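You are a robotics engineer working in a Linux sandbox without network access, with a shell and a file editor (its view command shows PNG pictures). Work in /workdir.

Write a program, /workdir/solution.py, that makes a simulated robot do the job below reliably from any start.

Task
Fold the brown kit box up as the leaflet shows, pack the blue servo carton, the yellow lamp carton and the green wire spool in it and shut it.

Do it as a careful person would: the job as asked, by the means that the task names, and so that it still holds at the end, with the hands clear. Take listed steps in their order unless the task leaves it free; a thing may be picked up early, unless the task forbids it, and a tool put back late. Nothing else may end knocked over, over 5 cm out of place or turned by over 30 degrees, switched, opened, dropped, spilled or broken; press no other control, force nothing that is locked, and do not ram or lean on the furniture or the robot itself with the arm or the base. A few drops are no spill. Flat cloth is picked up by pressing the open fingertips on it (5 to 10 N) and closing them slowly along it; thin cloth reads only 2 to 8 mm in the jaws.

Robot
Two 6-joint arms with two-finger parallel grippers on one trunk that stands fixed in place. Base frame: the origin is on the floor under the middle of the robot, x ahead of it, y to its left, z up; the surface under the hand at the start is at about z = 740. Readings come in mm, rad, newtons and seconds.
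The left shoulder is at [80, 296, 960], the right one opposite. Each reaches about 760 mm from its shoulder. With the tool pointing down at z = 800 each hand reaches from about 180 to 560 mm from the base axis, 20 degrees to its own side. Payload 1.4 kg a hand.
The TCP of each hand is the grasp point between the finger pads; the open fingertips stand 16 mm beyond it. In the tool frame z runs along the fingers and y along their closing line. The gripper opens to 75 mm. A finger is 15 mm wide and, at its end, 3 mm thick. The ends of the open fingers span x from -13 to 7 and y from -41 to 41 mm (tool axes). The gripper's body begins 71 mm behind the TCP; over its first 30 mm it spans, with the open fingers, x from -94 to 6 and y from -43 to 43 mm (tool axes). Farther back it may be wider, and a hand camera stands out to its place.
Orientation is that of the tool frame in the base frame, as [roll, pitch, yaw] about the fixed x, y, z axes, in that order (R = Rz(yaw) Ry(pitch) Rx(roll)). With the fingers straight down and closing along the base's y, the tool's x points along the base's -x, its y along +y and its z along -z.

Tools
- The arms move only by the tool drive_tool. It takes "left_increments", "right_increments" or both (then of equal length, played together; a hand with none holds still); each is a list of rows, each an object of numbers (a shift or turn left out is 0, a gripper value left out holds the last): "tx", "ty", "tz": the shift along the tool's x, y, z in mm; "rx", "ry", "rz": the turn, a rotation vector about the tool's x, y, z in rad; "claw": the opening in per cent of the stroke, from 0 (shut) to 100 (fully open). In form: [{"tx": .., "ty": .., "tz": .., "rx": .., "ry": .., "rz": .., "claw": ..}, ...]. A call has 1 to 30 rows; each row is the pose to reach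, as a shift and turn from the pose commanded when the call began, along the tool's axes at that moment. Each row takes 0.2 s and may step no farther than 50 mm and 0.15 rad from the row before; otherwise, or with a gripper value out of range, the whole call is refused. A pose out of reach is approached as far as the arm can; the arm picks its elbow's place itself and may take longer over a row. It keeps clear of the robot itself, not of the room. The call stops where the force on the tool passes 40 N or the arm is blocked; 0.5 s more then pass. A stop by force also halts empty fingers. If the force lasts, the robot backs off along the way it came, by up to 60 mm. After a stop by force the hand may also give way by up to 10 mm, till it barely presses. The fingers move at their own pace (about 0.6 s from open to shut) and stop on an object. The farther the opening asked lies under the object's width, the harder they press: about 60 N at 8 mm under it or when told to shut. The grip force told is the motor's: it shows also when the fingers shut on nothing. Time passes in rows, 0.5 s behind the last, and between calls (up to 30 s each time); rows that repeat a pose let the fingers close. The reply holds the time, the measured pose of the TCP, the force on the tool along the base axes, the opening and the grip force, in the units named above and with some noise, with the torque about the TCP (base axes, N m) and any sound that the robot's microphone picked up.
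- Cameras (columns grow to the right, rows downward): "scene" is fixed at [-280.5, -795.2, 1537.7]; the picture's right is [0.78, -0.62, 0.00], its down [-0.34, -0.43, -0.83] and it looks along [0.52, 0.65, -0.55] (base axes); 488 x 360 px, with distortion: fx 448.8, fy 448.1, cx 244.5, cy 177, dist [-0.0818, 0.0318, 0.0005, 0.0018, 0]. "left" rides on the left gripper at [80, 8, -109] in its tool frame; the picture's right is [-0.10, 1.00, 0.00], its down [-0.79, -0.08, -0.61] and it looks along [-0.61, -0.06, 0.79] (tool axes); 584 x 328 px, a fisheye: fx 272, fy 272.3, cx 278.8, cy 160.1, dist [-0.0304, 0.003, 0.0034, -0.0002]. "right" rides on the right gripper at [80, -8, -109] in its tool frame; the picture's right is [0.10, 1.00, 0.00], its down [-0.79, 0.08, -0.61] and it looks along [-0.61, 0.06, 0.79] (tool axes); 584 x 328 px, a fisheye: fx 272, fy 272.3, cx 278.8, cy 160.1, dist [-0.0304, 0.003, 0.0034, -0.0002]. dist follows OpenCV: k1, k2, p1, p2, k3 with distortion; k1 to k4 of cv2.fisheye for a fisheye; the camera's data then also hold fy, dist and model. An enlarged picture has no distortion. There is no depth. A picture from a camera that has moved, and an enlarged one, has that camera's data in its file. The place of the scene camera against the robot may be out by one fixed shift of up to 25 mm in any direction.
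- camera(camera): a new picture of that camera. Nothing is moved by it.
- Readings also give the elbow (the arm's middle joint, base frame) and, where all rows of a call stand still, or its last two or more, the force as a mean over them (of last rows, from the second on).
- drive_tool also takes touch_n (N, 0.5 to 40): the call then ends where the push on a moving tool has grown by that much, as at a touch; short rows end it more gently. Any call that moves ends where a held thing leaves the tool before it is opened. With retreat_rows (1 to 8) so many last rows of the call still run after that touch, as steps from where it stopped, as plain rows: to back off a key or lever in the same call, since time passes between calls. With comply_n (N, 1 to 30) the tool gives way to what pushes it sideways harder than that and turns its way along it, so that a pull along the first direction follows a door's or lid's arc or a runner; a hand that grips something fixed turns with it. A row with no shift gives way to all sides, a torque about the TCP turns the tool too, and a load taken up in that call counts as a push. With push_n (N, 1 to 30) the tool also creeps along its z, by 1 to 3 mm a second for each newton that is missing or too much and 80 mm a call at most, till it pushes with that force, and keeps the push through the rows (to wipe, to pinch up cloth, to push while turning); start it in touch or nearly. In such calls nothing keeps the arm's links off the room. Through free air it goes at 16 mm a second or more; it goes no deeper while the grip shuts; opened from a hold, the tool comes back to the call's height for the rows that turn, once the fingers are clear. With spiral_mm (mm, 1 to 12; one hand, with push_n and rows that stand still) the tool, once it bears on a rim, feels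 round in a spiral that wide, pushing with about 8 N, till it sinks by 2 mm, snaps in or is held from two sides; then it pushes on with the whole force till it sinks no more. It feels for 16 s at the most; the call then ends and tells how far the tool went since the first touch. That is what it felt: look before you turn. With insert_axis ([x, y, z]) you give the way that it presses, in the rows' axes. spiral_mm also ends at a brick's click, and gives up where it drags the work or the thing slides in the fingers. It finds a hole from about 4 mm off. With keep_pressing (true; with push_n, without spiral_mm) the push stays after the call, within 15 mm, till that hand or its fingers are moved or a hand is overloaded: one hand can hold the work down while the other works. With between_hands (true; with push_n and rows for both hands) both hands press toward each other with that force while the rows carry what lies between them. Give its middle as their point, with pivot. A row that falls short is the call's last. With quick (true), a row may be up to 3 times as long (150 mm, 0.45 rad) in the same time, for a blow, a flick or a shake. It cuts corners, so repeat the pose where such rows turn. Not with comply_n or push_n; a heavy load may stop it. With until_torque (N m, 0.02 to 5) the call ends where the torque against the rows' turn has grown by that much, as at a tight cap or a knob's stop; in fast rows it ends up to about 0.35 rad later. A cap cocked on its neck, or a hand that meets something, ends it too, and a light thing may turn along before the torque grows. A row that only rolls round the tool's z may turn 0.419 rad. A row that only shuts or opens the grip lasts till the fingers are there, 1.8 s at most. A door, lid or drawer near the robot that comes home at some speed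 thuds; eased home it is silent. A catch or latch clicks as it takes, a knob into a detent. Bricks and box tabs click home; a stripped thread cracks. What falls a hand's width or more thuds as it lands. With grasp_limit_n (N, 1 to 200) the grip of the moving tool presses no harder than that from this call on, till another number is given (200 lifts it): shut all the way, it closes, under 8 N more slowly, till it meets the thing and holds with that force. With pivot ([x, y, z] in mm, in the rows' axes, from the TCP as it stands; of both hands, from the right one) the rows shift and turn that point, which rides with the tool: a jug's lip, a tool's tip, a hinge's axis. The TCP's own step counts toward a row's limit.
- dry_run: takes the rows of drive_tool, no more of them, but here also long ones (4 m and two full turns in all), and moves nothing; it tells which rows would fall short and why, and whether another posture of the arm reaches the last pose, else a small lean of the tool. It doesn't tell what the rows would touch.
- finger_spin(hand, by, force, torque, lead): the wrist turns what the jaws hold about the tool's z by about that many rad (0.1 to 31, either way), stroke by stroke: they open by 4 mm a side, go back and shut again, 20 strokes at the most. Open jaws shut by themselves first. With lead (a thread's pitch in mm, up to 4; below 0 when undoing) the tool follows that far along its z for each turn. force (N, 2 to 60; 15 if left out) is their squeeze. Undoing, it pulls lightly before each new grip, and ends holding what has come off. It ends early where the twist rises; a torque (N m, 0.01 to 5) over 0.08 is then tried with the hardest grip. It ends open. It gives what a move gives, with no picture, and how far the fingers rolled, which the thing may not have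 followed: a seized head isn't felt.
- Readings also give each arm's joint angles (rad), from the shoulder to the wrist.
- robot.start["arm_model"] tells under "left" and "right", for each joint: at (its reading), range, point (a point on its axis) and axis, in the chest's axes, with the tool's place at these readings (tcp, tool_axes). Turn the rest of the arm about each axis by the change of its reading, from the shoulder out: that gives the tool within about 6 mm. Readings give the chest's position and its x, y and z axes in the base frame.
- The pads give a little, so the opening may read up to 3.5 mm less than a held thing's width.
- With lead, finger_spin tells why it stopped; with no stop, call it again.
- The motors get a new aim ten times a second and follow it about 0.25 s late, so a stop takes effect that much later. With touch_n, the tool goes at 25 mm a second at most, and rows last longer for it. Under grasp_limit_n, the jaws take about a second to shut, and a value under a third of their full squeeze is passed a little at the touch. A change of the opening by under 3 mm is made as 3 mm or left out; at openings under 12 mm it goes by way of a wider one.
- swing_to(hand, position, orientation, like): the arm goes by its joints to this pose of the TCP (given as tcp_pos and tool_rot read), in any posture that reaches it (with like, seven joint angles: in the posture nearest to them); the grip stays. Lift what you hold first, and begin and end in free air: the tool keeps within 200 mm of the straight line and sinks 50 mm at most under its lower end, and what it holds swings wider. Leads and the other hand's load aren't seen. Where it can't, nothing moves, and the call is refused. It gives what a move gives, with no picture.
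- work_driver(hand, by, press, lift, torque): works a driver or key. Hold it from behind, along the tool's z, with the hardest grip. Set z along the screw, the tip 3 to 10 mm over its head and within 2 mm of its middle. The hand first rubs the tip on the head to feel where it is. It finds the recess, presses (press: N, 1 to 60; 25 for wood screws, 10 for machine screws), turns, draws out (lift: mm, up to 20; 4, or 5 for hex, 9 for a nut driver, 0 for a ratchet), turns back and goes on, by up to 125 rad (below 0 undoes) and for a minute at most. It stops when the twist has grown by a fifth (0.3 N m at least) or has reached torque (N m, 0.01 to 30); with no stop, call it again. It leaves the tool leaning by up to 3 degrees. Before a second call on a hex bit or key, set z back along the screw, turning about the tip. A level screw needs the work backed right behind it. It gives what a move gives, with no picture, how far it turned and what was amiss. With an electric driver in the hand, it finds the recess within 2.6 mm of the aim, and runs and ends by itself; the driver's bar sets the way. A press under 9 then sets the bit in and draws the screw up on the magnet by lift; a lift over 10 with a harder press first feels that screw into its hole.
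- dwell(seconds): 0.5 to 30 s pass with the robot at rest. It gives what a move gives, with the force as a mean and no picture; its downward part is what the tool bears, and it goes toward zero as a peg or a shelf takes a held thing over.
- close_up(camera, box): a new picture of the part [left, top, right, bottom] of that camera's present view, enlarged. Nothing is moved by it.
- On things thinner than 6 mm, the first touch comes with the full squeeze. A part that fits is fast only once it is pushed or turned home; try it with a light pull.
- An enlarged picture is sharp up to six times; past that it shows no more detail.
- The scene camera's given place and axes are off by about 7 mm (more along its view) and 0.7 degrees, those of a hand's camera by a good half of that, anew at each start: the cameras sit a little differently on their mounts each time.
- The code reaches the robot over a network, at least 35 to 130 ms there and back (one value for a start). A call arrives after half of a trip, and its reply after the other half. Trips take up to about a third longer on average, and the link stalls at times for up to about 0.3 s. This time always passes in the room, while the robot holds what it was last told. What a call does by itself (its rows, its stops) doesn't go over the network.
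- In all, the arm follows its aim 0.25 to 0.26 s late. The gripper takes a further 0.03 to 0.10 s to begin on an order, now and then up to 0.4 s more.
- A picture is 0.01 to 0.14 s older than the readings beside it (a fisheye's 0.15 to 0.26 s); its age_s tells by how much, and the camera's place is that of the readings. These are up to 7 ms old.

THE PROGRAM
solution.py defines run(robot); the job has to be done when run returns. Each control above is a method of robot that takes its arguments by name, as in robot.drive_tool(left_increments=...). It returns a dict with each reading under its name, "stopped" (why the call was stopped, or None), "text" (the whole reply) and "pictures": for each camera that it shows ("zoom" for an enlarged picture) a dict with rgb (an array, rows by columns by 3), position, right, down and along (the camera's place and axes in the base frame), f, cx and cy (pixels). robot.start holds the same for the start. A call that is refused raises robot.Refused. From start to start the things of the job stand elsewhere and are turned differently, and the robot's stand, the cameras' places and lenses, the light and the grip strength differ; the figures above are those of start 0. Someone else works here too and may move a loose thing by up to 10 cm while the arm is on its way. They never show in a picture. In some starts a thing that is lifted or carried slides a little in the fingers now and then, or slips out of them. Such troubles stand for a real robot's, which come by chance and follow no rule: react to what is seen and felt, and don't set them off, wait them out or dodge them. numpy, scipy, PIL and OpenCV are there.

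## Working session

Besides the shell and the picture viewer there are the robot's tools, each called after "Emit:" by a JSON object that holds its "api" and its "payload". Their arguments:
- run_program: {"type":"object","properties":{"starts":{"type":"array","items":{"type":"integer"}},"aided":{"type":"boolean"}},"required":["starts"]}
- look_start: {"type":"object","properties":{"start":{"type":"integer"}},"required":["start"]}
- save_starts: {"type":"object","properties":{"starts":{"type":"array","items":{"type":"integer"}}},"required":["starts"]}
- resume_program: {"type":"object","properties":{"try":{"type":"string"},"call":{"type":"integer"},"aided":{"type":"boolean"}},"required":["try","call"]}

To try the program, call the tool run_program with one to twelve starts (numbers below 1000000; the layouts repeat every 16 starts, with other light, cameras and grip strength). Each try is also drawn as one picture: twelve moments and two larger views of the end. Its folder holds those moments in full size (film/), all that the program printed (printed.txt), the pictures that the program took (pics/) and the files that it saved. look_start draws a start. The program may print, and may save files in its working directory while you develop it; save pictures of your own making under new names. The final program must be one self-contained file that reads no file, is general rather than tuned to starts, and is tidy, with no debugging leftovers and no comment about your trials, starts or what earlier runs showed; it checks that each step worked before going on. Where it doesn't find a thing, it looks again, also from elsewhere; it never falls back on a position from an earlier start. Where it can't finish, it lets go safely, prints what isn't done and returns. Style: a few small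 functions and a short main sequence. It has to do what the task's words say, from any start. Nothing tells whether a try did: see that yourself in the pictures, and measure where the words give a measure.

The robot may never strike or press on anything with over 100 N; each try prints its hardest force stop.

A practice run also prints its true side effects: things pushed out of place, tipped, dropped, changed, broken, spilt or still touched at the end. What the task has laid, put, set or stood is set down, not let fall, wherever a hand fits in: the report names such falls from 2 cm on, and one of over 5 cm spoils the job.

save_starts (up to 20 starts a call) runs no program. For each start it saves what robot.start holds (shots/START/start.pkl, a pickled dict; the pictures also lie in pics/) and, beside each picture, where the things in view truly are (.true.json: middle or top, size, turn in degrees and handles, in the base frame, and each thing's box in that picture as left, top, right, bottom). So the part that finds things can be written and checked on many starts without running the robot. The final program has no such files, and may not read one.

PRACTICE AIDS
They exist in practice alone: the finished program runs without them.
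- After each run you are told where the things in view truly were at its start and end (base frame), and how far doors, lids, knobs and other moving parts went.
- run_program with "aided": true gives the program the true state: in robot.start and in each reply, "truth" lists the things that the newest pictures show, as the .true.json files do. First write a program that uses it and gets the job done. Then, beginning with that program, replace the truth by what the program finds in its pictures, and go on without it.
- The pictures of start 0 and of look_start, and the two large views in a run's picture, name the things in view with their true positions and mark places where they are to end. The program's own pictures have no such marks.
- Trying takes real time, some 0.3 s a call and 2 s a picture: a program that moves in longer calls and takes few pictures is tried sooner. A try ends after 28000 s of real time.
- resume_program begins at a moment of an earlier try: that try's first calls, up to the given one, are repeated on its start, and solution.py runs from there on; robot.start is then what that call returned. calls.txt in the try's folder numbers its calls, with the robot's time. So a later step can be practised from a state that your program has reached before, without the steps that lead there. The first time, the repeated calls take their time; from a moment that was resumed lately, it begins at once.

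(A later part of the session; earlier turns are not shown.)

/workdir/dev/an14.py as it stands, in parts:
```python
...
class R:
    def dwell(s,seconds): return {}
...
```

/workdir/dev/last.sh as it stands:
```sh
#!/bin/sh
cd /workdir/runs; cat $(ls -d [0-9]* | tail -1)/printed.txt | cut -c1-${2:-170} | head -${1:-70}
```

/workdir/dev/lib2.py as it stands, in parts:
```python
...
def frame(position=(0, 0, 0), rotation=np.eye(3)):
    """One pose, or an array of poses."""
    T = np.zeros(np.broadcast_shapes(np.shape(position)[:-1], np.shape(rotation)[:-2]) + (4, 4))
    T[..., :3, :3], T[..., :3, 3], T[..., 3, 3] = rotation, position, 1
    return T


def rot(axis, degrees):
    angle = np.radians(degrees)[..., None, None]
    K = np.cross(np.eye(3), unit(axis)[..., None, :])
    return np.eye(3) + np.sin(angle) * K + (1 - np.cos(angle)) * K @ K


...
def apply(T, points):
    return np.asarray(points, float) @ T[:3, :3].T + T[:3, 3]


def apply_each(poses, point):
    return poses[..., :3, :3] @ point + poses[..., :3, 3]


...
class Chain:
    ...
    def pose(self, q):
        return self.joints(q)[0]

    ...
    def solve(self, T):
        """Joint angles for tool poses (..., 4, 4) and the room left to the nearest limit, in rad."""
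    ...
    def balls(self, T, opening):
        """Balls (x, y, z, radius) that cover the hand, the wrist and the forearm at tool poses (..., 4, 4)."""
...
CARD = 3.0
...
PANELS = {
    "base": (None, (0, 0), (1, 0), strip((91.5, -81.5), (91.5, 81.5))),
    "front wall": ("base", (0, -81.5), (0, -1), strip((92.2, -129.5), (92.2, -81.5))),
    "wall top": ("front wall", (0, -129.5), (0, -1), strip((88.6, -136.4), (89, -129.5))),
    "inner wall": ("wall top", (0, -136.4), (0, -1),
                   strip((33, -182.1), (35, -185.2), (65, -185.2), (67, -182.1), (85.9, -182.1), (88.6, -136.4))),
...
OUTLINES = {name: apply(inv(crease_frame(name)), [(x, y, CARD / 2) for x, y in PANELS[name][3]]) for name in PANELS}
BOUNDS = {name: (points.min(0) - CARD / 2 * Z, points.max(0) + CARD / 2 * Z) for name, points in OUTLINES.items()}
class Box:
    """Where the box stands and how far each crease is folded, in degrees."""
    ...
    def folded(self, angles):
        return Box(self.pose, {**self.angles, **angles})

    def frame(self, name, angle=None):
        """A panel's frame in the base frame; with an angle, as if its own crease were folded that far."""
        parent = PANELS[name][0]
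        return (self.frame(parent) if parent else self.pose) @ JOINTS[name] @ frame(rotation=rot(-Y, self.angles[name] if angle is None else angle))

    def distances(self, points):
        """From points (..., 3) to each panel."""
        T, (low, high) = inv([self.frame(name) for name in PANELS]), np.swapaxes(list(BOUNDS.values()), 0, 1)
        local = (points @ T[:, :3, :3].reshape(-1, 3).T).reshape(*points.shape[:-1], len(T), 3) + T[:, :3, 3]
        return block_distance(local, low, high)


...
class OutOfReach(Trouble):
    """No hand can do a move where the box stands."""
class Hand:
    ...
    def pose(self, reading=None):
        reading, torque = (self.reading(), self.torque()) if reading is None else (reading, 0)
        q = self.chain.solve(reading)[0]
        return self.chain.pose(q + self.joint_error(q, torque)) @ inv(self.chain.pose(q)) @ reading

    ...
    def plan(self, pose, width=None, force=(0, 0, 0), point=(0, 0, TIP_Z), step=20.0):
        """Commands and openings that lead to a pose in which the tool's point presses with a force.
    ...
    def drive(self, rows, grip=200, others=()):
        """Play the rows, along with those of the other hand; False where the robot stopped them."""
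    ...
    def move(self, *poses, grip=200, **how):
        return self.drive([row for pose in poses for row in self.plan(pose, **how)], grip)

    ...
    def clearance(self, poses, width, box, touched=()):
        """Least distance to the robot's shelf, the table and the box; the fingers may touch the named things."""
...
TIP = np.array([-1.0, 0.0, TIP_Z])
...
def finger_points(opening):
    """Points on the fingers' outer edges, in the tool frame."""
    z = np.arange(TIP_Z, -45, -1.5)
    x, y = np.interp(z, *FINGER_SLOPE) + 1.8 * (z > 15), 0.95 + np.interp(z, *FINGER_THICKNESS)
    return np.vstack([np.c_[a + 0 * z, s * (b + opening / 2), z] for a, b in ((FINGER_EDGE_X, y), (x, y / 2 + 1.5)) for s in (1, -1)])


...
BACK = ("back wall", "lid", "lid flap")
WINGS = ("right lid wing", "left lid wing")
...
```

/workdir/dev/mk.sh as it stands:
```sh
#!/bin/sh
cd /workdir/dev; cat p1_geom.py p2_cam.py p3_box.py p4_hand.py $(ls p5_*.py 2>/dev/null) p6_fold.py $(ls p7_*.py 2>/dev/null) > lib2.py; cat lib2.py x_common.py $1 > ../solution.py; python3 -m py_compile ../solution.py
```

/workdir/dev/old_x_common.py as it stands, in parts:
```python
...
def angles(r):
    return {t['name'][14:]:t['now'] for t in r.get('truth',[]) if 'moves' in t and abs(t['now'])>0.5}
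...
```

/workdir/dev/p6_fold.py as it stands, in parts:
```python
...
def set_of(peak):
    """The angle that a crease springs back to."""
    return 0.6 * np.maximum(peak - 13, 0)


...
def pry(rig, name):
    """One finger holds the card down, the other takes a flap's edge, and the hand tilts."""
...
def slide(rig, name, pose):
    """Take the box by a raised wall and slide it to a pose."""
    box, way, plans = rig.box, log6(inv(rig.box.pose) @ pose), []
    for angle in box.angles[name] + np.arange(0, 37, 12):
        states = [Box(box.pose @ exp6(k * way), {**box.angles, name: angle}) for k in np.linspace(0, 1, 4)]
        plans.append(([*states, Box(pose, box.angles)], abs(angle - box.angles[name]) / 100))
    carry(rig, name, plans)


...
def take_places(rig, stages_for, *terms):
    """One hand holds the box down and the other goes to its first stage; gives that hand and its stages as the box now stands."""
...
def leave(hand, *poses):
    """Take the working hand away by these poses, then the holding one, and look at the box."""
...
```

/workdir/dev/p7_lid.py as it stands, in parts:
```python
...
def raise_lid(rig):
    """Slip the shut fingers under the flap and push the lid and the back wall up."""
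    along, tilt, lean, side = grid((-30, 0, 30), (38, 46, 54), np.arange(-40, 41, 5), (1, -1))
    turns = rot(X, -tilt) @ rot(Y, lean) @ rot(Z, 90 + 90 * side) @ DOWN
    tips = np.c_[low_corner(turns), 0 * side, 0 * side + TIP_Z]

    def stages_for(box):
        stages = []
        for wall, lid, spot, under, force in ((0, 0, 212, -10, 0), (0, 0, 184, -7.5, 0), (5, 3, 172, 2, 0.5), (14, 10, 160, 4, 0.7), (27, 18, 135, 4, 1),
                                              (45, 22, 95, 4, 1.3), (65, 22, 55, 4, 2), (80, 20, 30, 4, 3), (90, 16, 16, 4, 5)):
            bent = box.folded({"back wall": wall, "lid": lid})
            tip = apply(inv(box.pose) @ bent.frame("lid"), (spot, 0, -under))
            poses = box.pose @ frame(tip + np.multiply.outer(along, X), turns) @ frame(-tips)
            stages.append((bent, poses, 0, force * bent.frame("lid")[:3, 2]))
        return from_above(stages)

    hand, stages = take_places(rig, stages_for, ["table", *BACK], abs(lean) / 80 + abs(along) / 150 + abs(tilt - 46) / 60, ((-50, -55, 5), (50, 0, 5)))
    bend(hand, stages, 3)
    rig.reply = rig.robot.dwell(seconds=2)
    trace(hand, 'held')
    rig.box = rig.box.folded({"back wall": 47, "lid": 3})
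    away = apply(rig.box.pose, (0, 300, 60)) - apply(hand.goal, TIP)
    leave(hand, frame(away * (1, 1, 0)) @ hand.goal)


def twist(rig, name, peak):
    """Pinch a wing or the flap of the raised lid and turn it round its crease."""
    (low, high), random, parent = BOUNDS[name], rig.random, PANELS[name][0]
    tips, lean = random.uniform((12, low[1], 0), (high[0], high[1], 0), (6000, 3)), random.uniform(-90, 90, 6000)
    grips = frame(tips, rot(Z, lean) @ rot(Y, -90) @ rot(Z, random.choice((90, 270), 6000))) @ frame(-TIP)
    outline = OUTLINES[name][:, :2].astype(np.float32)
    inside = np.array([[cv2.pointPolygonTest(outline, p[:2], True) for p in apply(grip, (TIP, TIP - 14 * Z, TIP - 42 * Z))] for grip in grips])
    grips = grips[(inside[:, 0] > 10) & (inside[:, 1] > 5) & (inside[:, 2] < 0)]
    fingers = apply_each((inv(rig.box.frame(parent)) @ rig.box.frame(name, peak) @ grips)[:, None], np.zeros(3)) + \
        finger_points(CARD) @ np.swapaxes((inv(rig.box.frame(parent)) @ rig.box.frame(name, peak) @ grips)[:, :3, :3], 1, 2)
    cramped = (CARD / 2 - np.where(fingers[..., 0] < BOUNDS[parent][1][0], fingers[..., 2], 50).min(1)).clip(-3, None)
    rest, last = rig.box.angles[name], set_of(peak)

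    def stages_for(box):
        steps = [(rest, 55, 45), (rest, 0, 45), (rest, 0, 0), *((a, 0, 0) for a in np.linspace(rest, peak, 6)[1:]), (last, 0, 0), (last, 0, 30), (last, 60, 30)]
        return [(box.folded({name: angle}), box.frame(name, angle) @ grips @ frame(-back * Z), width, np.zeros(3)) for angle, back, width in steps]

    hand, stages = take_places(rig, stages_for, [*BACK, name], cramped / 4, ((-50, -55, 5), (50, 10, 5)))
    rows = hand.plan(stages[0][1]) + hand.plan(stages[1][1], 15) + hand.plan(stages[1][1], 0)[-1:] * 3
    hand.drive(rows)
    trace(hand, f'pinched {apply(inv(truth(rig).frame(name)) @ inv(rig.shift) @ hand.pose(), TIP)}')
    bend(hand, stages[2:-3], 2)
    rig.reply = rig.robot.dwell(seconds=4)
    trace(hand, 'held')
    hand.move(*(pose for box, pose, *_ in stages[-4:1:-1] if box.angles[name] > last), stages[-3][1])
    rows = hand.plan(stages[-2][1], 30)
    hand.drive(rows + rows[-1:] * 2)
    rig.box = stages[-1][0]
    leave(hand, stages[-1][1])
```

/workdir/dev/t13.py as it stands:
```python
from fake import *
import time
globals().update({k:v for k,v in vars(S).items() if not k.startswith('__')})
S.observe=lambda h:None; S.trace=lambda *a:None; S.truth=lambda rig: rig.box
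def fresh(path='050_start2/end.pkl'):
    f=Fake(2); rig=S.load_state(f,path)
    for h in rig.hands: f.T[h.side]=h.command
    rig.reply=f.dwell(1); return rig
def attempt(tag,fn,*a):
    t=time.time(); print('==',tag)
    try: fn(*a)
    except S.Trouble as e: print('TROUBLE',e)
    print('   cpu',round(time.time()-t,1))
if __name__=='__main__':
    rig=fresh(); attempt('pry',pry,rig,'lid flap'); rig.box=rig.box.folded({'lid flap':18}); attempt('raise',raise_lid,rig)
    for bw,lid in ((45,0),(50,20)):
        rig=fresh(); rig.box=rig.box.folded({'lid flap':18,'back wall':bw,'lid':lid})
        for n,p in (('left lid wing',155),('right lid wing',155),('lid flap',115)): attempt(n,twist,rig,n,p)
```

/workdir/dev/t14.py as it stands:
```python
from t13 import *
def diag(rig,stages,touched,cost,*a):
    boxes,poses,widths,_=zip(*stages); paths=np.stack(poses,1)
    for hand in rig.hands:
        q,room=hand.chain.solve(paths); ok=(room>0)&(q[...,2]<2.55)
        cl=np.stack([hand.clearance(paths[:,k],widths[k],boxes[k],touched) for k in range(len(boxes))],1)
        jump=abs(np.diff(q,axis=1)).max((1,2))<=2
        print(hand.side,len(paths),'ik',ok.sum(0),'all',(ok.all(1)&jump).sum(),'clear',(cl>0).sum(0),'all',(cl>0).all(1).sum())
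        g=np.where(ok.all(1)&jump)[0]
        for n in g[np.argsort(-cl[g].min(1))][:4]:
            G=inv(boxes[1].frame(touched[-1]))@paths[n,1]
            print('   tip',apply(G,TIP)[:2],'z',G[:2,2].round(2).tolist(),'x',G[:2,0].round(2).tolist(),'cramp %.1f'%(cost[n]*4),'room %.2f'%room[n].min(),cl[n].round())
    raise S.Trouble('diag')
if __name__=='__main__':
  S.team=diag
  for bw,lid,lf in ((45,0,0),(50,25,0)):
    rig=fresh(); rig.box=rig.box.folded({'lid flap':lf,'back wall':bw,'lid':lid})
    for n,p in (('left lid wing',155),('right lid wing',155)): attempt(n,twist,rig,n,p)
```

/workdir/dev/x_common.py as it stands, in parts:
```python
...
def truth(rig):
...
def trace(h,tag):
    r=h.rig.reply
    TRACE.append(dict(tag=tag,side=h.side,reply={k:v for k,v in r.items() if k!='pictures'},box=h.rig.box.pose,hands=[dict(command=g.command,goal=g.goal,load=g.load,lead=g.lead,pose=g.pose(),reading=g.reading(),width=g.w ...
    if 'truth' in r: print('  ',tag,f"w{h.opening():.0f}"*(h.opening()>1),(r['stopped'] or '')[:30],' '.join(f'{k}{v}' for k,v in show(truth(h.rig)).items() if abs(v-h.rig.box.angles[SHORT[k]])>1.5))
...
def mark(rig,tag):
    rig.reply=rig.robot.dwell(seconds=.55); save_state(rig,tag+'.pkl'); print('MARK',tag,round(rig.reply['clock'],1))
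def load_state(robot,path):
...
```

```bash
cd /workdir/dev; cat > t15.py <<'E'
from t13 import *
rig=fresh()
def cands(name,peak):
    (low, high), random, parent = BOUNDS[name], rig.random, PANELS[name][0]
    N=8000
    tips, lean = random.uniform((12, low[1], 0), (high[0], high[1], 0), (N, 3)), random.uniform(-90, 90, N)
    grips = frame(tips, rot(Z, lean) @ rot(Y, -90) @ rot(Z, random.choice((90, 270), N))) @ frame(-TIP)
    outline = OUTLINES[name][:, :2].astype(np.float32)
    inside = np.array([[cv2.pointPolygonTest(outline, p[:2], True) for p in apply(grip, (TIP, TIP - 12 * Z, TIP - 42 * Z))] for grip in grips])
    k=(inside[:, 0] > 9) & (inside[:, 1] > 3) & (inside[:, 2] < 0); grips=grips[k]; lean=lean[k]
    b=rig.box; G=inv(b.frame(parent)) @ b.frame(name, peak) @ grips
    body=np.array([(x,y,z) for x in np.linspace(-94,6,8) for y in (-43,43) for z in (-71,-86,-101)]+[(x,y,z) for x in np.linspace(-94,6,8) for y in (-27,27) for z in (-48,-60)])
    P=np.vstack([finger_points(CARD),body]) @ np.swapaxes(G[:, :3, :3], 1, 2)+G[:,None,:3,3]
    over=(P[...,0]<193)&(abs(P[...,1])<np.interp(P[...,0],(153,193),(88,71)))
    cr=(CARD/2-np.where(over,P[...,2],50).min(1))
    return grips,lean,cr
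for peak in (135,142,148,155):
    g,lean,cr=cands('left lid wing',peak)
    print(peak,[(l,round(cr[(lean>=l)&(lean<l+15)].min(),1)) for l in range(-90,90,15) if ((lean>=l)&(lean<l+15)).any()])
E
OMP_NUM_THREADS=1 python3 t15.py | sed 's/np.float64//g'; python3 -c "
import pickle,numpy as np
s=pickle.load(open('/workdir/shots/2/start.pkl','rb')); print(s['arm_model']['right']['range'])"
```

```text
135 [(-90, (-6.0)), (-75, (-11.4)), (-60, (-12.0)), (-45, (-11.2)), (-30, (-11.4)), (-15, (-12.4)), (0, (-12.2)), (15, (-11.4)), (30, (-11.2)), (45, (-11.9)), (60, (-12.2)), (75, (0.9))]
142 [(-90, (2.0)), (-75, (-7.4)), (-60, (-9.3)), (-45, (-8.8)), (-30, (-8.9)), (-15, (-9.5)), (0, (-9.6)), (15, (-8.9)), (30, (-8.6)), (45, (-9.2)), (60, (-5.5)), (75, (8.8))]
148 [(-90, (4.7)), (-75, (-1.3)), (-60, (-4.9)), (-45, (-6.6)), (-30, (-6.8)), (-15, (-7.4)), (0, (-7.4)), (15, (-6.6)), (30, (-6.7)), (45, (-5.3)), (60, (3.8)), (75, (14.1))]
155 [(-90, (10.1)), (-75, (8.1)), (-60, (6.0)), (-45, (-0.6)), (-30, (-4.1)), (-15, (-4.6)), (0, (-4.5)), (15, (-3.2)), (30, (-0.3)), (45, (5.2)), (60, (12.2)), (75, (21.2))]
[[-2.58309, 3.01942], [-1.53589, 2.05949], [0.0, 0.0], [0.03491, 3.05433], [-1.53589, 1.53589], [0.03491, 3.10669], [-2.05949, 2.05949]]
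```

```bash
cd /workdir/dev; cat > t16.py <<'E'
exec(open('t15.py').read().split('for peak in')[0])
peak=148
C={n:cands(n,peak) for n in WINGS}
def best(box,name,hand,a0):
    g,lean,cr=C[name]; k=cr<0.5; g=g[k]; lean=lean[k]
    angs=np.linspace(a0,peak,5)
    paths=np.stack([box.frame(name,a0)@g@frame(-50*Z)]+[box.frame(name,a)@g for a in angs],1)
    q,room=hand.chain.solve(paths)
    ease=np.minimum(np.minimum(room/0.3,(2.55-q[...,2])/0.4).min(-1),1); ease[abs(np.diff(q,axis=1)).max((1,2))>2]=0
    o=np.argsort(-ease)[:60]; o=o[ease[o]>0]
    if not len(o): return 0
    for j,a in enumerate([a0,*angs[:-1]]):
        ease[o]=np.minimum(ease[o],hand.clearance(paths[o,j],45 if j<2 else 3,box.folded({name:a}),[*BACK,name])/6)
    return max(ease[o].max(),0)
for bw,lid in ((0,0),(25,0),(47,0),(50,25)):
  print('lid',bw,lid)
  for x,y in ((350,-100),(420,-100),(490,-100),(350,20),(420,20),(490,20)):
    row=[]
    for yaw in (90,120,150,180,210,240,270):
        box=Box(frame((x,y,740),rot(Z,yaw)),{**rig.box.angles,'back wall':bw,'lid':lid})
        row.append('%3d:'%yaw+'/'.join('%d'%min(9,10*max(best(box,n,h,a0) for h in rig.hands)) for a0 in (0,50) for n in WINGS))
    print(x,y,'  '.join(row))
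E
OMP_NUM_THREADS=1 python3 t16.py
```

```text
lid 0 0
350 -100  90:0/0/0/0  120:0/0/0/0  150:0/0/0/0  180:0/0/0/0  210:0/0/0/0  240:0/0/0/0  270:0/0/2/0
420 -100  90:0/0/0/0  120:0/0/0/1  150:0/0/0/0  180:0/0/0/0  210:0/0/0/0  240:0/0/0/0  270:0/0/0/0
490 -100  90:0/0/0/0  120:0/0/0/3  150:0/0/0/0  180:0/0/0/0  210:0/0/0/0  240:0/0/0/0  270:0/0/0/0
350 20  90:0/0/0/0  120:0/0/0/0  150:0/0/0/1  180:0/0/0/0  210:0/0/0/0  240:0/0/0/0  270:0/0/0/0
420 20  90:0/0/0/0  120:0/0/0/0  150:0/0/0/0  180:0/0/0/0  210:0/0/0/0  240:0/0/0/0  270:0/0/0/0
490 20  90:0/0/0/0  120:0/0/0/3  150:0/0/0/0  180:0/0/0/0  210:0/0/0/0  240:0/0/0/0  270:0/0/0/0
lid 25 0
350 -100  90:0/0/0/0  120:0/0/0/7  150:0/0/0/0  180:0/0/0/0  210:0/0/0/0  240:0/0/0/0  270:0/0/8/0
420 -100  90:0/0/0/4  120:0/0/5/7  150:0/0/0/0  180:0/0/0/0  210:0/0/0/0  240:0/0/0/0  270:0/0/4/0
490 -100  90:0/0/0/7  120:0/0/9/7  150:0/0/1/0  180:0/0/0/0  210:0/0/0/0  240:0/0/0/0  270:0/0/0/0
350 20  90:0/0/0/0  120:0/0/0/9  150:0/0/0/2  180:0/0/0/0  210:0/0/5/0  240:0/0/0/9  270:0/0/0/0
420 20  90:0/0/0/0  120:0/0/0/9  150:0/0/0/0  180:0/0/0/0  210:0/0/0/0  240:0/0/0/0  270:0/0/0/0
490 20  90:0/0/3/1  120:0/8/5/9  150:0/0/9/2  180:0/0/0/0  210:0/0/0/0  240:0/0/0/0  270:0/0/0/0
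lid 47 0
350 -100  90:0/0/0/4  120:0/5/0/7  150:0/0/0/0  180:0/0/0/0  210:0/0/0/0  240:0/0/0/0  270:0/0/5/0
420 -100  90:0/0/0/8  120:0/6/8/6  150:0/0/6/0  180:0/0/0/0  210:0/0/0/0  240:0/0/0/0  270:0/0/4/1
490 -100  90:0/2/0/9  120:0/9/9/8  150:0/0/6/0  180:0/0/0/0  210:0/0/0/0  240:0/0/0/0  270:0/0/2/0
350 20  90:0/0/0/0  120:0/9/0/9  150:0/2/0/3  180:0/0/0/0  210:0/0/2/8  240:0/0/9/9  270:0/0/0/0
420 20  90:0/0/4/3  120:0/9/5/9  150:0/1/9/1  180:0/0/0/0  210:0/0/6/0  240:0/0/0/9  270:0/0/0/1
490 20  90:0/0/8/7  120:0/9/7/9  150:0/0/9/2  180:0/0/0/0  210:0/0/0/0  240:0/0/0/0  270:0/0/0/0
lid 50 25
350 -100  90:0/0/0/8  120:3/9/0/5  150:0/0/5/0  180:0/0/1/0  210:0/0/0/9  240:0/0/0/1  270:0/0/4/0
420 -100  90:0/0/0/9  120:3/8/0/1  150:0/0/6/0  180:0/0/0/0  210:0/0/1/0  240:0/0/0/0  270:0/0/5/0
490 -100  90:0/5/0/6  120:0/1/0/0  150:0/0/0/0  180:0/0/0/0  210:0/0/0/0  240:0/0/0/0  270:0/0/0/0
350 20  90:0/0/4/4  120:0/6/0/7  150:4/2/0/0  180:0/0/0/0  210:0/0/0/8  240:0/0/9/9  270:0/0/0/0
420 20  90:0/0/1/1  120:0/5/0/2  150:0/0/0/0  180:0/0/0/0  210:0/0/4/0  240:0/0/9/9  270:0/0/0/0
490 20  90:0/0/0/0  120:0/0/0/0  150:0/0/0/0  180:0/0/0/0  210:0/0/0/0  240:0/0/9/0  270:0/0/0/0
```

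```bash
cd /workdir/dev
python3 - <<'E'
s=open('p6_fold.py').read()
s=s.replace("for angle in box.angles[name] + np.arange(0, 37, 12):","for angle in box.angles[name] + np.arange(0, 37 if box.angles[name] < 70 else 1, 12):")
open('p6_fold.py','w').write(s)
s=open('p7_lid.py').read()
a=s.index('def twist(')
s=s[:a]+'''def twist(rig, name, peak):
    """Pinch a wing or the flap of the raised lid and turn it round its crease."""
    (low, high), random = BOUNDS[name], rig.random
    tips, lean = random.uniform((12, low[1], 0), (high[0], high[1], 0), (9000, 3)), random.uniform(-90, 90, 9000)
    grips = frame(tips, rot(Z, lean) @ rot(Y, -90) @ rot(Z, random.choice((90, 270), 9000))) @ frame(-TIP)
    outline = OUTLINES[name][:, :2].astype(np.float32)
    inside = np.array([[cv2.pointPolygonTest(outline, p[:2], True) for p in apply(grip, (TIP, TIP - 14 * Z, TIP - 42 * Z))] for grip in grips])
    grips = grips[(inside[:, 0] > 10) & (inside[:, 1] > 5) & (inside[:, 2] < 0)]
    held = inv(rig.box.frame("lid")) @ rig.box.frame(name, peak) @ grips
    fingers = apply_each(held[:, None], finger_points(CARD)[..., None, :])
    cramped = (CARD / 2 + 3 - np.where(fingers[..., 0] < BOUNDS["lid"][1][0], fingers[..., 2], 50).min(1)).clip(0)
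    rest, last, planned = rig.box.angles[name], set_of(peak), min(peak, 138)

    def stages_for(box):
        steps = [(rest, 50, 45), (rest, 0, 45), *((a, 0, 0) for a in np.linspace(rest, planned, 5)), (last, 0, 30), (last, 55, 30)]
        return [(box.folded({name: angle}), box.frame(name, angle) @ grips @ frame(-back * Z), width, np.zeros(3)) for angle, back, width in steps]

    hand, stages = take_places(rig, stages_for, [*BACK, name], cramped / 4, ((-50, -55, 5), (50, 10, 5)))
    grip = inv(stages[1][0].frame(name)) @ stages[1][1]
    hand.drive(hand.plan(stages[0][1]) + hand.plan(stages[1][1], 15) + hand.plan(stages[1][1], 0)[-1:] * 3)
    trace(hand, f'pinched {apply(grip, TIP)} {grip[:3, 2]} {apply(inv(truth(rig).frame(name)) @ inv(rig.shift) @ hand.pose(), TIP)}')
    hand.move(*(rig.box.frame(name, angle) @ grip for angle in np.linspace(rest, peak, 8)))
    rig.reply = rig.robot.dwell(seconds=6 if peak > planned else 0.5)
    trace(hand, 'held')
    hand.move(*(rig.box.frame(name, angle) @ grip for angle in np.linspace(peak, last, 4)))
    rows = hand.plan(stages[-2][1], 30)
    hand.drive(rows + rows[-1:] * 2)
    rig.box = stages[-1][0]
    leave(hand, stages[-1][1])
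'''
s=s.replace("apply_each(held[:, None], finger_points(CARD)[..., None, :])","finger_points(CARD) @ np.swapaxes(held[:, :3, :3], 1, 2) + held[:, None, :3, 3]")
open('p7_lid.py','w').write(s)
E
cat > x20.py <<'E'
def wing(rig,name):
    for _ in range(4):
        if rig.box.angles[name]>=83: return
        for peak in (152,125,100):
            if set_of(peak)<rig.box.angles[name]+8 and peak<150: raise OutOfReach('no gain')
            try: twist(rig,name,peak); break
            except OutOfReach: print('cannot',peak)
def main(robot):
    rig=load_state(robot,'050_start2/end.pkl')
    while rig.box.angles['lid flap']<16: pry(rig,'lid flap')
    mark(rig,'flap_pried')
    raise_lid(rig); mark(rig,'raised')
    slide(rig,'right side',frame((430,0,740),rot(Z,128))); mark(rig,'turned')
    wing(rig,'left lid wing'); mark(rig,'lwing')
    wing(rig,'right lid wing'); mark(rig,'rwing')
    twist(rig,'lid flap',115); mark(rig,'flap')
E
./mk.sh x20.py; cat > t17.py <<'E'
from t13 import *
rig=fresh(); rig.box=rig.box.folded({'lid flap':18,'back wall':45,'lid':0})
attempt('slide',slide,rig,'right side',frame((430,0,740),rot(Z,128)))
for n in WINGS: attempt(n,wing,rig,n)
attempt('flap',twist,rig,'lid flap',115)
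E
OMP_NUM_THREADS=1 python3 t17.py | cut -c1-170
```

```text
== slide
carry right side right 0.9 [ 9.  39.3  0. ] [-1. -0.  0.] [89, 89, 89, 89, 89]
-> {'fw': 89, 'wt': 88, 'iw': 91, 'bw': 45, 'lf': 18, 'rs': 89, 'rfe': 90, 'rbe': 83, 'ls': 89, 'lfe': 90, 'lbe': 84} [430.   0.] 128.0
   cpu 1.3
== right lid wing
cannot 152
cannot 125
cannot 100
cannot 152
cannot 125
cannot 100
cannot 152
cannot 125
cannot 100
cannot 152
cannot 125
cannot 100
   cpu 9.0
== left lid wing
team 0.98
hold left [ 79.4 -11.6 -48.4] [0.09, -0.01, -1.0]
work right [[0.74, 0.47, 0.47], [0.67, -0.52, -0.53], [-121.03, 178.63, 98.72]]
-> {'fw': 89, 'wt': 88, 'iw': 91, 'bw': 45, 'lf': 18, 'rs': 89, 'rfe': 90, 'rbe': 83, 'ls': 89, 'lfe': 90, 'lbe': 84, 'llw': 83}
   cpu 4.2
== flap
TROUBLE the work is out of reach of two hands
   cpu 3.5
```

```bash
cd /workdir/dev; cat > t18.py <<'E'
from t14 import *
S.team=diag
rig=fresh(); rig.box=Box(frame((430,0,740),rot(Z,128)),{**rig.box.angles,'lid flap':18,'back wall':45,'lid':0})
attempt('rw',twist,rig,'right lid wing',100)
rig.box=rig.box.folded({'right lid wing':50}); attempt('rw',twist,rig,'right lid wing',152)
rig.box=rig.box.folded({'right lid wing':85,'left lid wing':85}); attempt('flap',twist,rig,'lid flap',100)
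E
OMP_NUM_THREADS=1 python3 t18.py | cut -c1-190
```

```text
== rw
left 1804 ik [ 242  274  274  281  432 1216 1070  559  564] all 242 clear [   0    0    0   61  928  821  832  981 1259] all 0
   tip [14.6 11.6] z [-0.3, -0.95] x [0.95, -0.3] cramp 13.9 room 0.23 [-11. -17. -16. -13. -15. -17. -17. -17.  16.]
   tip [13.2 25.4] z [-0.25, -0.97] x [0.97, -0.25] cramp 13.8 room 0.12 [ -8. -17. -10. -14. -14. -14. -14. -17.  16.]
   tip [27.2 18.8] z [-0.35, -0.94] x [0.94, -0.35] cramp 0.0 room 0.20 [-11. -17.  -9. -11. -11.  -8. -10.  -9.  28.]
   tip [23.2 22.6] z [-0.37, -0.93] x [0.93, -0.37] cramp 0.0 room 0.19 [-11. -17.  -6.  -7.  -7.  -8. -13.  -6.  27.]
right 1804 ik [228 267 267 284 302 325 361 304 236] all 219 clear [   0    0    0   52  822  810  806  857 1125] all 0
   tip [16.1 27.8] z [-0.17, -0.99] x [-0.99, 0.17] cramp 0.0 room 0.51 [ -7. -17. -13.   6.  12.   8.   3.   7.  20.]
   tip [22.9 26.1] z [-0.23, -0.97] x [-0.97, 0.23] cramp 0.0 room 0.60 [ -9. -17. -17.   6.  23.  19.  14.  10.  25.]
   tip [20.3 23. ] z [-0.2, -0.98] x [-0.98, 0.2] cramp 0.0 room 0.56 [-11. -17. -17.   5.  20.  15.  10.  10.  22.]
   tip [22. 27.] z [-0.16, -0.99] x [-0.99, 0.16] cramp 0.0 room 0.52 [ -8. -17. -13.   6.  17.  13.   8.   9.  23.]
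TROUBLE diag
   cpu 6.2
== rw
left 1828 ik [ 468  478  478 1236 1172  518   39 1212 1077] all 11 clear [1260  903  917  828  815  834  593  909 1186] all 567
   tip [26.6  5.1] z [-0.2, -0.98] x [0.98, -0.2] cramp 17.1 room 0.01 [  6. -17. -17. -17. -17. -17. -17. -17.  11.]
   tip [23.3  4.5] z [-0.21, -0.98] x [0.98, -0.21] cramp 18.4 room 0.01 [  5. -18. -18. -17. -17. -18. -17. -17.  11.]
   tip [16.9 10.5] z [-0.19, -0.98] x [0.98, -0.19] cramp 19.9 room 0.01 [  4. -18. -18. -17. -17. -18. -18. -17.   3.]
   tip [28.4  1.1] z [-0.2, -0.98] x [0.98, -0.2] cramp 17.2 room 0.02 [  4. -18. -18. -19. -17. -17. -18. -17.  14.]
right 1828 ik [288 324 324 342 372 395 385 357 309] all 234 clear [1129  775  818  807  795  805  626  862 1195] all 562
   tip [ 13.1 -12.7] z [-0.81, -0.58] x [-0.58, 0.81] cramp 4.3 room 0.04 [21. 15. 16. 23. 23. 23. 14. 30. 70.]
   tip [ 22.5 -18.1] z [-0.78, -0.63] x [-0.63, 0.78] cramp 0.1 room 0.10 [23. 16. 18. 30. 30. 26. 13. 35. 75.]
   tip [ 20.5 -10.7] z [-0.76, -0.65] x [-0.65, 0.76] cramp 1.1 room 0.14 [21. 11. 17. 27. 27. 27. 18. 33. 72.]
   tip [23.2 20. ] z [-0.66, -0.75] x [-0.75, 0.66] cramp 0.1 room 0.28 [22. 10. 25. 25. 25. 25. 10. 32. 65.]
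TROUBLE diag
   cpu 3.6
== flap
left 2312 ik [374 416 416 444 447 460 449 445 407] all 340 clear [1914 1495 1400 1430 1414 1170 1056 1408 1978] all 1051
   tip [ 21.1 -24.6] z [-0.96, 0.29] x [-0.29, -0.96] cramp 0.0 room 0.01 [52. 37. 38. 38. 38. 38. 38. 43. 65.]
   tip [ 19.8 -21.6] z [-0.95, 0.33] x [-0.33, -0.95] cramp 0.0 room 0.11 [52. 37. 36. 36. 36. 36. 36. 41. 64.]
   tip [20.7  7.1] z [-0.92, 0.38] x [-0.38, -0.92] cramp 0.0 room 0.12 [58. 45. 36. 36. 36. 36. 36. 41. 83.]
   tip [ 19.9 -25.8] z [-0.95, 0.3] x [-0.3, -0.95] cramp 0.0 room 0.04 [51. 36. 37. 37. 37. 37. 37. 42. 63.]
right 2312 ik [1352 1086 1086 1660 1676   27    0 1696 1127] all 0 clear [1950 1502 1426 1454 1427 1183 1081 1404 2028] all 1073
TROUBLE diag
   cpu 5.2
```

```bash
cd /workdir/dev; cat > t19.py <<'E'
from t13 import *
rig=fresh(); box=Box(frame((430,0,740),rot(Z,128)),{**rig.box.angles,'lid flap':18,'back wall':45,'lid':0})
h=rig.hands[1]
for name,lean,ty in (('right lid wing',76,24),('right lid wing',0,0),('left lid wing',0,0)):
  for r in (90,270):
    G=frame((22,ty,0), rot(Z, lean) @ rot(Y, -90) @ rot(Z, r)) @ frame(-TIP)
    P=box.frame(name)@G; b=h.chain.balls(P,45)[:-3]; d=box.distances(b[:,:3])-b[:,3:]
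    d[:8,[list(PANELS).index(n) for n in (*BACK,name)]]=99
    i,j=np.unravel_index(d.argmin(),d.shape); print(name,lean,r,G[:2,0],i,list(PANELS)[j],d.min(),apply(inv(P),b[i,:3]),h.chain.solve(P)[1],h.clearance(P,45,box,(*BACK,name)))
print(rig.box.angles)
E
OMP_NUM_THREADS=1 python3 t19.py | cut -c1-400
```

```text
right lid wing 76 90 [-1.   0.2] 8 right lid wing 34.3417488837939 [ -9.  -36.5 -57. ] 0.6036630175949522 -18.509087380192113
right lid wing 76 270 [ 1.  -0.2] 13 lid flap 7.117307067925299 [-57.   36.5 -57. ] -0.12036874951558696 -17.0
right lid wing 0 90 [0. 1.] 37 right lid wing 26.921361038809707 [ 98.1  36.7 -50.3] -1.070009545073536 -47.0
right lid wing 0 270 [ 0. -1.] 13 right lid wing 48.69901064686459 [-57.   36.5 -57. ] -0.7063144952431111 -47.0
left lid wing 0 90 [0. 1.] 12 left lid wing 48.69901064686459 [-57.  -36.5 -57. ] -0.6466374265903794 4.941879103610404
left lid wing 0 270 [ 0. -1.] 37 left lid wing 43.150693250351566 [116.9  -1.2 -67.1] -0.900654108686805 -42.64443095750687
{'base': 0.0, 'front wall': 89.4, 'wall top': 88.1, 'inner wall': 91.0, 'back wall': 0.1, 'lid': -0.1, 'lid flap': 0.0, 'right side': 89.1, 'right front ear': 89.6, 'right back ear': 83.1, 'right lid wing': 0.1, 'left side': 89.1, 'left front ear': 89.6, 'left back ear': 84.3, 'left lid wing': 0.1}
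```

```bash
cd /workdir/dev; cat > t20.py <<'E'
from t13 import *
rig=fresh()
def cands(name,peak,N=5000):
    (low, high), random = BOUNDS[name], rig.random
    tips, lean = random.uniform((12, low[1], 0), (high[0], high[1], 0), (N, 3)), random.uniform(-90, 90, N)
    grips = frame(tips, rot(Z, lean) @ rot(Y, -90) @ rot(Z, random.choice((90, 270), N))) @ frame(-TIP)
    outline = OUTLINES[name][:, :2].astype(np.float32)
    inside = np.array([[cv2.pointPolygonTest(outline, p[:2], True) for p in apply(grip, (TIP, TIP - 14 * Z, TIP - 42 * Z))] for grip in grips])
    grips = grips[(inside[:, 0] > 10) & (inside[:, 1] > 5) & (inside[:, 2] < 0)]
    held = inv(rig.box.frame("lid")) @ rig.box.frame(name, peak) @ grips
    fingers = finger_points(CARD) @ np.swapaxes(held[:, :3, :3], 1, 2) + held[:, None, :3, 3]
    return grips[np.where(fingers[..., 0] < BOUNDS["lid"][1][0], fingers[..., 2], 50).min(1)>CARD/2] if peak>120 else grips
C={(n,p):cands(n,p) for n in (*WINGS,'lid flap') for p in (100,150)}
def best(box,name,hand,a0,peak):
    g=C[name,peak]; angs=np.linspace(a0,min(peak,138),4)
    paths=np.stack([box.frame(name,a0)@g@frame(-50*Z)]+[box.frame(name,a)@g for a in angs],1)
    q,room=hand.chain.solve(paths)
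    ease=np.minimum(np.minimum(room/0.3,(2.55-q[...,2])/0.4).min(-1),1); ease[abs(np.diff(q,axis=1)).max((1,2))>2]=0
    o=np.argsort(-ease)[:120]; o=o[ease[o]>0]
    for j,a in enumerate([a0,*angs]):
        if not len(o): return 0
        ease[o]=np.minimum(ease[o],hand.clearance(paths[o,j],45 if j<2 else 3,box.folded({name:a}),[*BACK,name])/6); o=o[ease[o]>0]
    return ease[o].max() if len(o) else 0
if __name__=='__main__':
 for bw,lid in ((47,0),(48,12),(50,24)):
  print('lid',bw,lid)
  for x,y in ((400,-100),(460,-100),(400,0),(460,0),(340,100),(400,100),(460,100)):
    row=[]
    for yaw in (105,120,135,150,165,180,195,210,225,240):
        box=Box(frame((x,y,740),rot(Z,yaw)),{**rig.box.angles,'back wall':bw,'lid':lid,'lid flap':12})
        row.append('%3d:'%yaw+''.join('%d'%min(9,10*max(best(box,n,h,a0,p) for h in rig.hands)) for n,a0,p in [(n,*t) for n in WINGS for t in ((0,100),(50,150))]+[('lid flap',12,100)]))
    print('%4d %4d'%(x,y),' '.join(row))
E
OMP_NUM_THREADS=1 python3 t20.py
```

```text
lid 47 0
 400 -100 105:01999 120:06970 135:03820 150:00900 165:00507 180:00009 195:50009 210:91008 225:90015 240:50005
 460 -100 105:05999 120:09989 135:09937 150:06932 165:00009 180:00009 195:70009 210:90009 225:90007 240:60005
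 400    0 105:03599 120:00999 135:00989 150:08940 165:03933 180:00009 195:07009 210:79019 225:99099 240:93097
 460    0 105:08699 120:09999 135:09999 150:09959 165:05805 180:02009 195:40009 210:74009 225:97009 240:80089
 340  100 105:00039 120:00399 135:00998 150:00994 165:00960 180:04903 195:01009 210:25069 225:79099 240:99099
 400  100 105:00078 120:00799 135:00999 150:08998 165:09934 180:05205 195:05009 210:79029 225:59099 240:69099
 460  100 105:03298 120:08999 135:09999 150:09959 165:09907 180:07009 195:20009 210:17009 225:09029 240:09099
lid 48 12
 400 -100 105:04899 120:08979 135:09958 150:07930 165:02506 180:00009 195:33009 210:74009 225:90075 240:90044
 460 -100 105:99999 120:49999 135:09959 150:08908 165:03008 180:03009 195:70009 210:90009 225:90007 240:90008
 400    0 105:03299 120:09999 135:09999 150:59959 165:08905 180:03008 195:05009 210:79049 225:99099 240:97097
 460    0 105:96498 120:99999 135:59959 150:09909 165:09409 180:06008 195:41009 210:67009 225:99039 240:93099
 340  100 105:00089 120:00399 135:00999 150:00976 165:01923 180:09900 195:05008 210:29059 225:79099 240:99099
 400  100 105:03597 120:00699 135:08999 150:59949 165:59905 180:09005 195:02008 210:59009 225:69089 240:89099
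 460  100 105:65574 120:92999 135:98959 150:69909 165:59408 180:03007 195:30009 210:07009 225:19059 240:49099
lid 50 24
 400 -100 105:92799 120:98959 135:59929 150:09909 165:05207 180:02004 195:10007 210:59019 225:74099 240:90094
 460 -100 105:90969 120:96939 135:69909 150:19609 165:07009 180:05006 195:50009 210:71009 225:90008 240:90016
 400    0 105:96384 120:92969 135:96929 150:79909 165:79508 180:07006 195:04007 210:59039 225:89099 240:97099
 460    0 105:91854 120:90939 135:95909 150:88909 165:26009 180:01009 195:20009 210:58009 225:99089 240:97099
 340  100 105:02352 120:00653 135:00956 150:30907 165:84904 180:35002 195:04003 210:04069 225:68099 240:99099
 400  100 105:05530 120:92944 135:90908 150:93909 165:95409 180:71003 195:03006 210:19009 225:09099 240:99099
 460  100 105:09701 120:56904 135:92909 150:90409 165:70009 180:90007 195:30009 210:08009 225:09039 240:79099
```

```bash
cd /workdir/dev; python3 - <<'E'
s=open('p7_lid.py').read()
s=s.replace("(45, 22, 95, 4, 1.3), (65, 22, 55, 4, 2), (80, 20, 30, 4, 3), (90, 16, 16, 4, 5))","(45, 24, 95, 4, 1.3), (65, 29, 65, 4, 1.7), (80, 33, 48, 4, 2.2), (90, 36, 40, 4, 3))")
s=s.replace('{"back wall": 47, "lid": 3}','{"back wall": 47, "lid": 13}')
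open('p7_lid.py','w').write(s)
s=open('x20.py').read()
s=s.replace("frame((430,0,740),rot(Z,128))","frame((450,-30,740),rot(Z,120))").replace("        for peak in (152,125,100):","        for peak in (152,125,100,0):")
open('x20.py','w').write(s)
E
./mk.sh x20.py
```

```text
(no output)
```

Emit:
{"api": "resume_program", "payload": {"try": "050_start2", "call": 514, "aided": true}}

```text
start 2: the program ran to its end; ended at 1074 s after 78 calls; force stops 0; side effects: none; picture: runs/051_start2/film.png
truly, at the start (base frame, mm): brown kit box middle [414.0, -106.0, 741.0], turned -162.0 degrees; blue servo carton middle [397.0, 198.0, 751.0], turned -97.0 degrees; brown kit box inside top [414.0, -108.0, 743.0], turned -162.0 degrees; yellow lamp carton middle [583.0, 174.0, 750.0], turned 151.0 degrees; green wire spool middle [484.0, 276.0, 751.0], turned 77.0 degrees; brown kit box right front ear middle [271.0, -38.0, 741.0], turned to -0.0 degrees (shut 90.0, open 0.0); brown kit box right side middle [303.0, -141.0, 741.0], turned to 0.0 degrees (shut 90.0, open 0.0); brown kit box front wall middle [382.0, -5.0, 741.0], turned to -0.0 degrees (shut 90.0, open 0.0); brown kit box wall top middle [374.0, 21.0, 741.0], turned to -0.0 degrees (shut 90.0, open 0.0); brown kit box inner wall middle [366.0, 47.0, 741.0], turned to 0.0 degrees (shut 90.0, open 0.0); brown kit box right back ear middle [335.0, -241.0, 741.0], turned to 0.0 degrees (shut 90.0, open 0.0); brown kit box back wall middle [446.0, -207.0, 741.0], turned to -0.0 degrees (shut 90.0, open 0.0); brown kit box left front ear middle [492.0, 31.0, 741.0], turned to -0.0 degrees (shut 90.0, open 0.0); brown kit box left side middle [524.0, -71.0, 741.0], turned to 0.0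 degrees (shut 90.0, open 0.0); brown kit box right lid wing middle [376.0, -338.0, 741.0], turned to 0.0 degrees (shut 90.0, open 0.0); brown kit box left back ear middle [556.0, -172.0, 741.0], turned to 0.0 degrees (shut 90.0, open 0.0)
truly, at the end (base frame, mm): brown kit box middle [456.0, -19.0, 741.0], turned 122.0 degrees; blue servo carton middle [397.0, 198.0, 751.0], turned -97.0 degrees; brown kit box inside top [455.0, -20.0, 743.0], turned 122.0 degrees; yellow lamp carton middle [583.0, 174.0, 750.0], turned 151.0 degrees; green wire spool middle [484.0, 276.0, 751.0], turned 77.0 degrees; brown kit box left lid wing middle [376.0, -173.0, 821.0], turned to 83.0 degrees (shut 90.0, open 0.0); brown kit box wall top middle [523.0, 22.0, 790.0], turned to 88.1 degrees (shut 90.0, open 0.0); brown kit box right front ear middle [490.0, 76.0, 766.0], turned to 89.6 degrees (shut 90.0, open 0.0); brown kit box right side middle [408.0, 59.0, 766.0], turned to 89.1 degrees (shut 90.0, open 0.0); brown kit box inner wall middle [520.0, 20.0, 766.0], turned to 91.1 degrees (shut 90.0, open 0.0); brown kit box front wall middle [526.0, 24.0, 766.0], turned to 89.4 degrees (shut 90.0, open 0.0); brown kit box lid flap middle [289.0, -122.0, 897.0], turned to 35.6 degrees (shut 90.0, open 0.0); brown kit box lid middle [316.0, -105.0, 810.0], turned to 62.8 degrees (shut 90.0, open 0.0); brown kit box right back ear middle [353.0, -6.0, 766.0], turned to 82.8 degrees (shut 90.0, open 0.0); brown kit box left back ear middle [422.0, -117.0, 766.0], turned to 84.0 degrees (shut 90.0, open 0.0); brown kit box left side middle [505.0, -97.0, 766.0], turned to 89.1 degrees (shut 90.0, open 0.0)
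truly, parts that move: brown kit box right front ear turns from 90 (shut) to 0 (open) degrees: -0 at the start, -0 to 89.6 on the way, 89.6 at the end; brown kit box right side turns from 90 (shut) to 0 (open) degrees: 0 at the start, 0 to 89.1 on the way, 89.1 at the end; brown kit box front wall turns from 90 (shut) to 0 (open) degrees: -0 at the start, -0 to 89.6 on the way, 89.4 at the end; brown kit box wall top turns from 90 (shut) to 0 (open) degrees: -0 at the start, -0 to 88.1 on the way, 88.1 at the end; brown kit box inner wall turns from 90 (shut) to 0 (open) degrees: 0 at the start, 0 to 99.2 on the way, 91.1 at the end; brown kit box right back ear turns from 90 (shut) to 0 (open) degrees: 0 at the start, 0 to 83.1 on the way, 82.8 at the end; brown kit box back wall turns from 90 (shut) to 0 (open) degrees: -0 at the start, -0.2 to 11.7 on the way, 0.2 at the end; brown kit box left front ear turns from 90 (shut) to 0 (open) degrees: -0 at the start, -0 to 89.6 on the way, 89.6 at the end
   squeezed w67  
   tilted w24  lf7
pry lid flap right along 0.0 lean 0 side 1 tilt 42 -> {'fw': 89, 'wt': 88, 'iw': 91, 'lf': 7, 'rs': 89, 'rfe': 90, 'rbe': 83, 'ls': 89, 'lfe': 90, 'lbe': 84}
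   squeezed w64  lf9
   tilted w32  lf11
pry lid flap right along 0.0 lean 0 side 1 tilt 42 -> {'fw': 89, 'wt': 88, 'iw': 91, 'lf': 11, 'rs': 89, 'rfe': 90, 'rbe': 83, 'ls': 89, 'lfe': 90, 'lbe': 84}
   squeezed w66  
   tilted w46  lf72
pry lid flap right along 0.0 lean 0 side 1 tilt 42 -> {'fw': 89, 'wt': 88, 'iw': 91, 'lf': 36, 'rs': 89, 'rfe': 90, 'rbe': 83, 'ls': 89, 'lfe': 90, 'lbe': 84}
MARK flap_pried 964.4
team 0.67
hold left [ -3.  -31.6   3.1] [-0.03, 0.21, -0.98]
work right [[1.0, -0.06, -0.06], [-0.09, -0.72, -0.69], [-4.58, 353.84, 32.94]]
   [0. 0. 0.] [0. 0. 0.] lag[-2.3 -1.1  1. ] [-0.  0. -0.]   
   [0. 0. 0.] [-0.2 -0.2  0.1] lag[-2.7 -0.2  1.3] [ 0.3  0.4 -0.1]   
   [0. 0. 0.] [-0.5 -0.2  0.2] lag[ 1.3 -1.  -0.3] [-0.3  0.7  0.3]   
   [-0.  -0.1  0.5] [-0.4 -0.3  0.1] lag[ 0.9 -3.7  0.1] [0.1 0.9 0.2]   lf45
   [-0.  -0.3  0.6] [-0.4 -0.9 -0.2] lag[ 1.3 -1.2 -0.8] [ 0.6  1.  -0.1]   l10 lf44
   [-0.  -0.7  0.7] [-0.3 -1.1 -0.4] lag[ 3.9 -4.2 -5. ] [ 0.8  1.  -0.2]   l42
   [-0.  -1.2  0.5] [-0.2 -2.4 -1.7] lag[-1.4  8.  -8.3] [ 1.2  0.9 -0.2]   l73
   [-0.  -1.2  0.5] [-0.3 -1.6 -2.5] lag[-1.2  4.6 -0.4] [ 0.8  1.  -0.2]   l71
   [-0.  -1.7 -0.1] [-0.2 -0.6 -2.1] lag[-2.7 -0.5  5. ] [ 0.9  1.  -0.1]   bw12 l93
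   [-0.  -2.  -0.9] [-0.3 -0.2 -1.2] lag[-2.1 -0.5  4.4] [ 0.8  1.1 -0.1]   bw11 l112
   [-0.  -2.4 -1.8] [-0.3  0.2 -0.5] lag[-2.3 -0.4  4.7] [ 0.8  1.1 -0.1]   bw10 l123
   held   bw10 l123
-> {'fw': 89, 'wt': 88, 'iw': 91, 'l': 63, 'lf': 36, 'rs': 89, 'rfe': 90, 'rbe': 83, 'ls': 89, 'lfe': 90, 'lbe': 84}
MARK raised 1001.1
carry right side right 0.88 [12.5 23.5  0. ] [-1.  -0.2  0. ] [89, 89, 89, 89, 89]
   pinched w2  
   carried w2  
-> {'fw': 89, 'wt': 88, 'iw': 91, 'l': 62, 'lf': 36, 'rs': 89, 'rfe': 90, 'rbe': 83, 'ls': 89, 'lfe': 90, 'lbe': 84} [450.2 -32. ] 120.0
MARK turned 1023.4
team 0.52
hold left [ 37.4 -27.    2.5] [-0.29, 0.5, -0.81]
work right [[0.84, 0.24, 0.48], [0.54, -0.37, -0.75], [-121.97, 164.52, 72.25]]
   pinched [26.7 26.1 -0. ] [-0.5  0.8  0. ] [27.1 27.1  1. ] w2  
   held w2  llw151
-> {'fw': 89, 'wt': 88, 'iw': 91, 'l': 63, 'lf': 36, 'rs': 89, 'rfe': 90, 'rbe': 83, 'ls': 89, 'lfe': 90, 'lbe': 84, 'llw': 83}
MARK lwing 1070.3
cannot 152
cannot 125
cannot 100
TROUBLE no gain
MARK end 1073.9
```

```bash
cd /workdir/dev; ./last.sh 90 200 | sed "s/'fw': .., 'wt': .., 'iw': .., //; s/'rs'.*'rbe': ..//; s/'ls'.*'lbe': ..//"
```

```text
   squeezed w67  
   tilted w24  lf7
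pry lid flap right along 0.0 lean 0 side 1 tilt 42 -> {'lf': 7, , }
   squeezed w64  lf9
   tilted w32  lf11
pry lid flap right along 0.0 lean 0 side 1 tilt 42 -> {'lf': 11, , }
   squeezed w66  
   tilted w46  lf72
pry lid flap right along 0.0 lean 0 side 1 tilt 42 -> {'lf': 36, , }
MARK flap_pried 964.4
team 0.67
hold left [ -3.  -31.6   3.1] [-0.03, 0.21, -0.98]
work right [[1.0, -0.06, -0.06], [-0.09, -0.72, -0.69], [-4.58, 353.84, 32.94]]
   [0. 0. 0.] [0. 0. 0.] lag[-2.3 -1.1  1. ] [-0.  0. -0.]   
   [0. 0. 0.] [-0.2 -0.2  0.1] lag[-2.7 -0.2  1.3] [ 0.3  0.4 -0.1]   
   [0. 0. 0.] [-0.5 -0.2  0.2] lag[ 1.3 -1.  -0.3] [-0.3  0.7  0.3]   
   [-0.  -0.1  0.5] [-0.4 -0.3  0.1] lag[ 0.9 -3.7  0.1] [0.1 0.9 0.2]   lf45
   [-0.  -0.3  0.6] [-0.4 -0.9 -0.2] lag[ 1.3 -1.2 -0.8] [ 0.6  1.  -0.1]   l10 lf44
   [-0.  -0.7  0.7] [-0.3 -1.1 -0.4] lag[ 3.9 -4.2 -5. ] [ 0.8  1.  -0.2]   l42
   [-0.  -1.2  0.5] [-0.2 -2.4 -1.7] lag[-1.4  8.  -8.3] [ 1.2  0.9 -0.2]   l73
   [-0.  -1.2  0.5] [-0.3 -1.6 -2.5] lag[-1.2  4.6 -0.4] [ 0.8  1.  -0.2]   l71
   [-0.  -1.7 -0.1] [-0.2 -0.6 -2.1] lag[-2.7 -0.5  5. ] [ 0.9  1.  -0.1]   bw12 l93
   [-0.  -2.  -0.9] [-0.3 -0.2 -1.2] lag[-2.1 -0.5  4.4] [ 0.8  1.1 -0.1]   bw11 l112
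   [-0.  -2.4 -1.8] [-0.3  0.2 -0.5] lag[-2.3 -0.4  4.7] [ 0.8  1.1 -0.1]   bw10 l123
   held   bw10 l123
-> {'l': 63, 'lf': 36, , }
MARK raised 1001.1
carry right side right 0.88 [12.5 23.5  0. ] [-1.  -0.2  0. ] [89, 89, 89, 89, 89]
   pinched w2  
   carried w2  
-> {'l': 62, 'lf': 36, , } [450.2 -32. ] 120.0
MARK turned 1023.4
team 0.52
hold left [ 37.4 -27.    2.5] [-0.29, 0.5, -0.81]
work right [[0.84, 0.24, 0.48], [0.54, -0.37, -0.75], [-121.97, 164.52, 72.25]]
   pinched [26.7 26.1 -0. ] [-0.5  0.8  0. ] [27.1 27.1  1. ] w2  
   held w2  llw151
-> {'l': 63, 'lf': 36, , , 'llw': 83}
MARK lwing 1070.3
cannot 152
cannot 125
cannot 100
TROUBLE no gain
MARK end 1073.9
```

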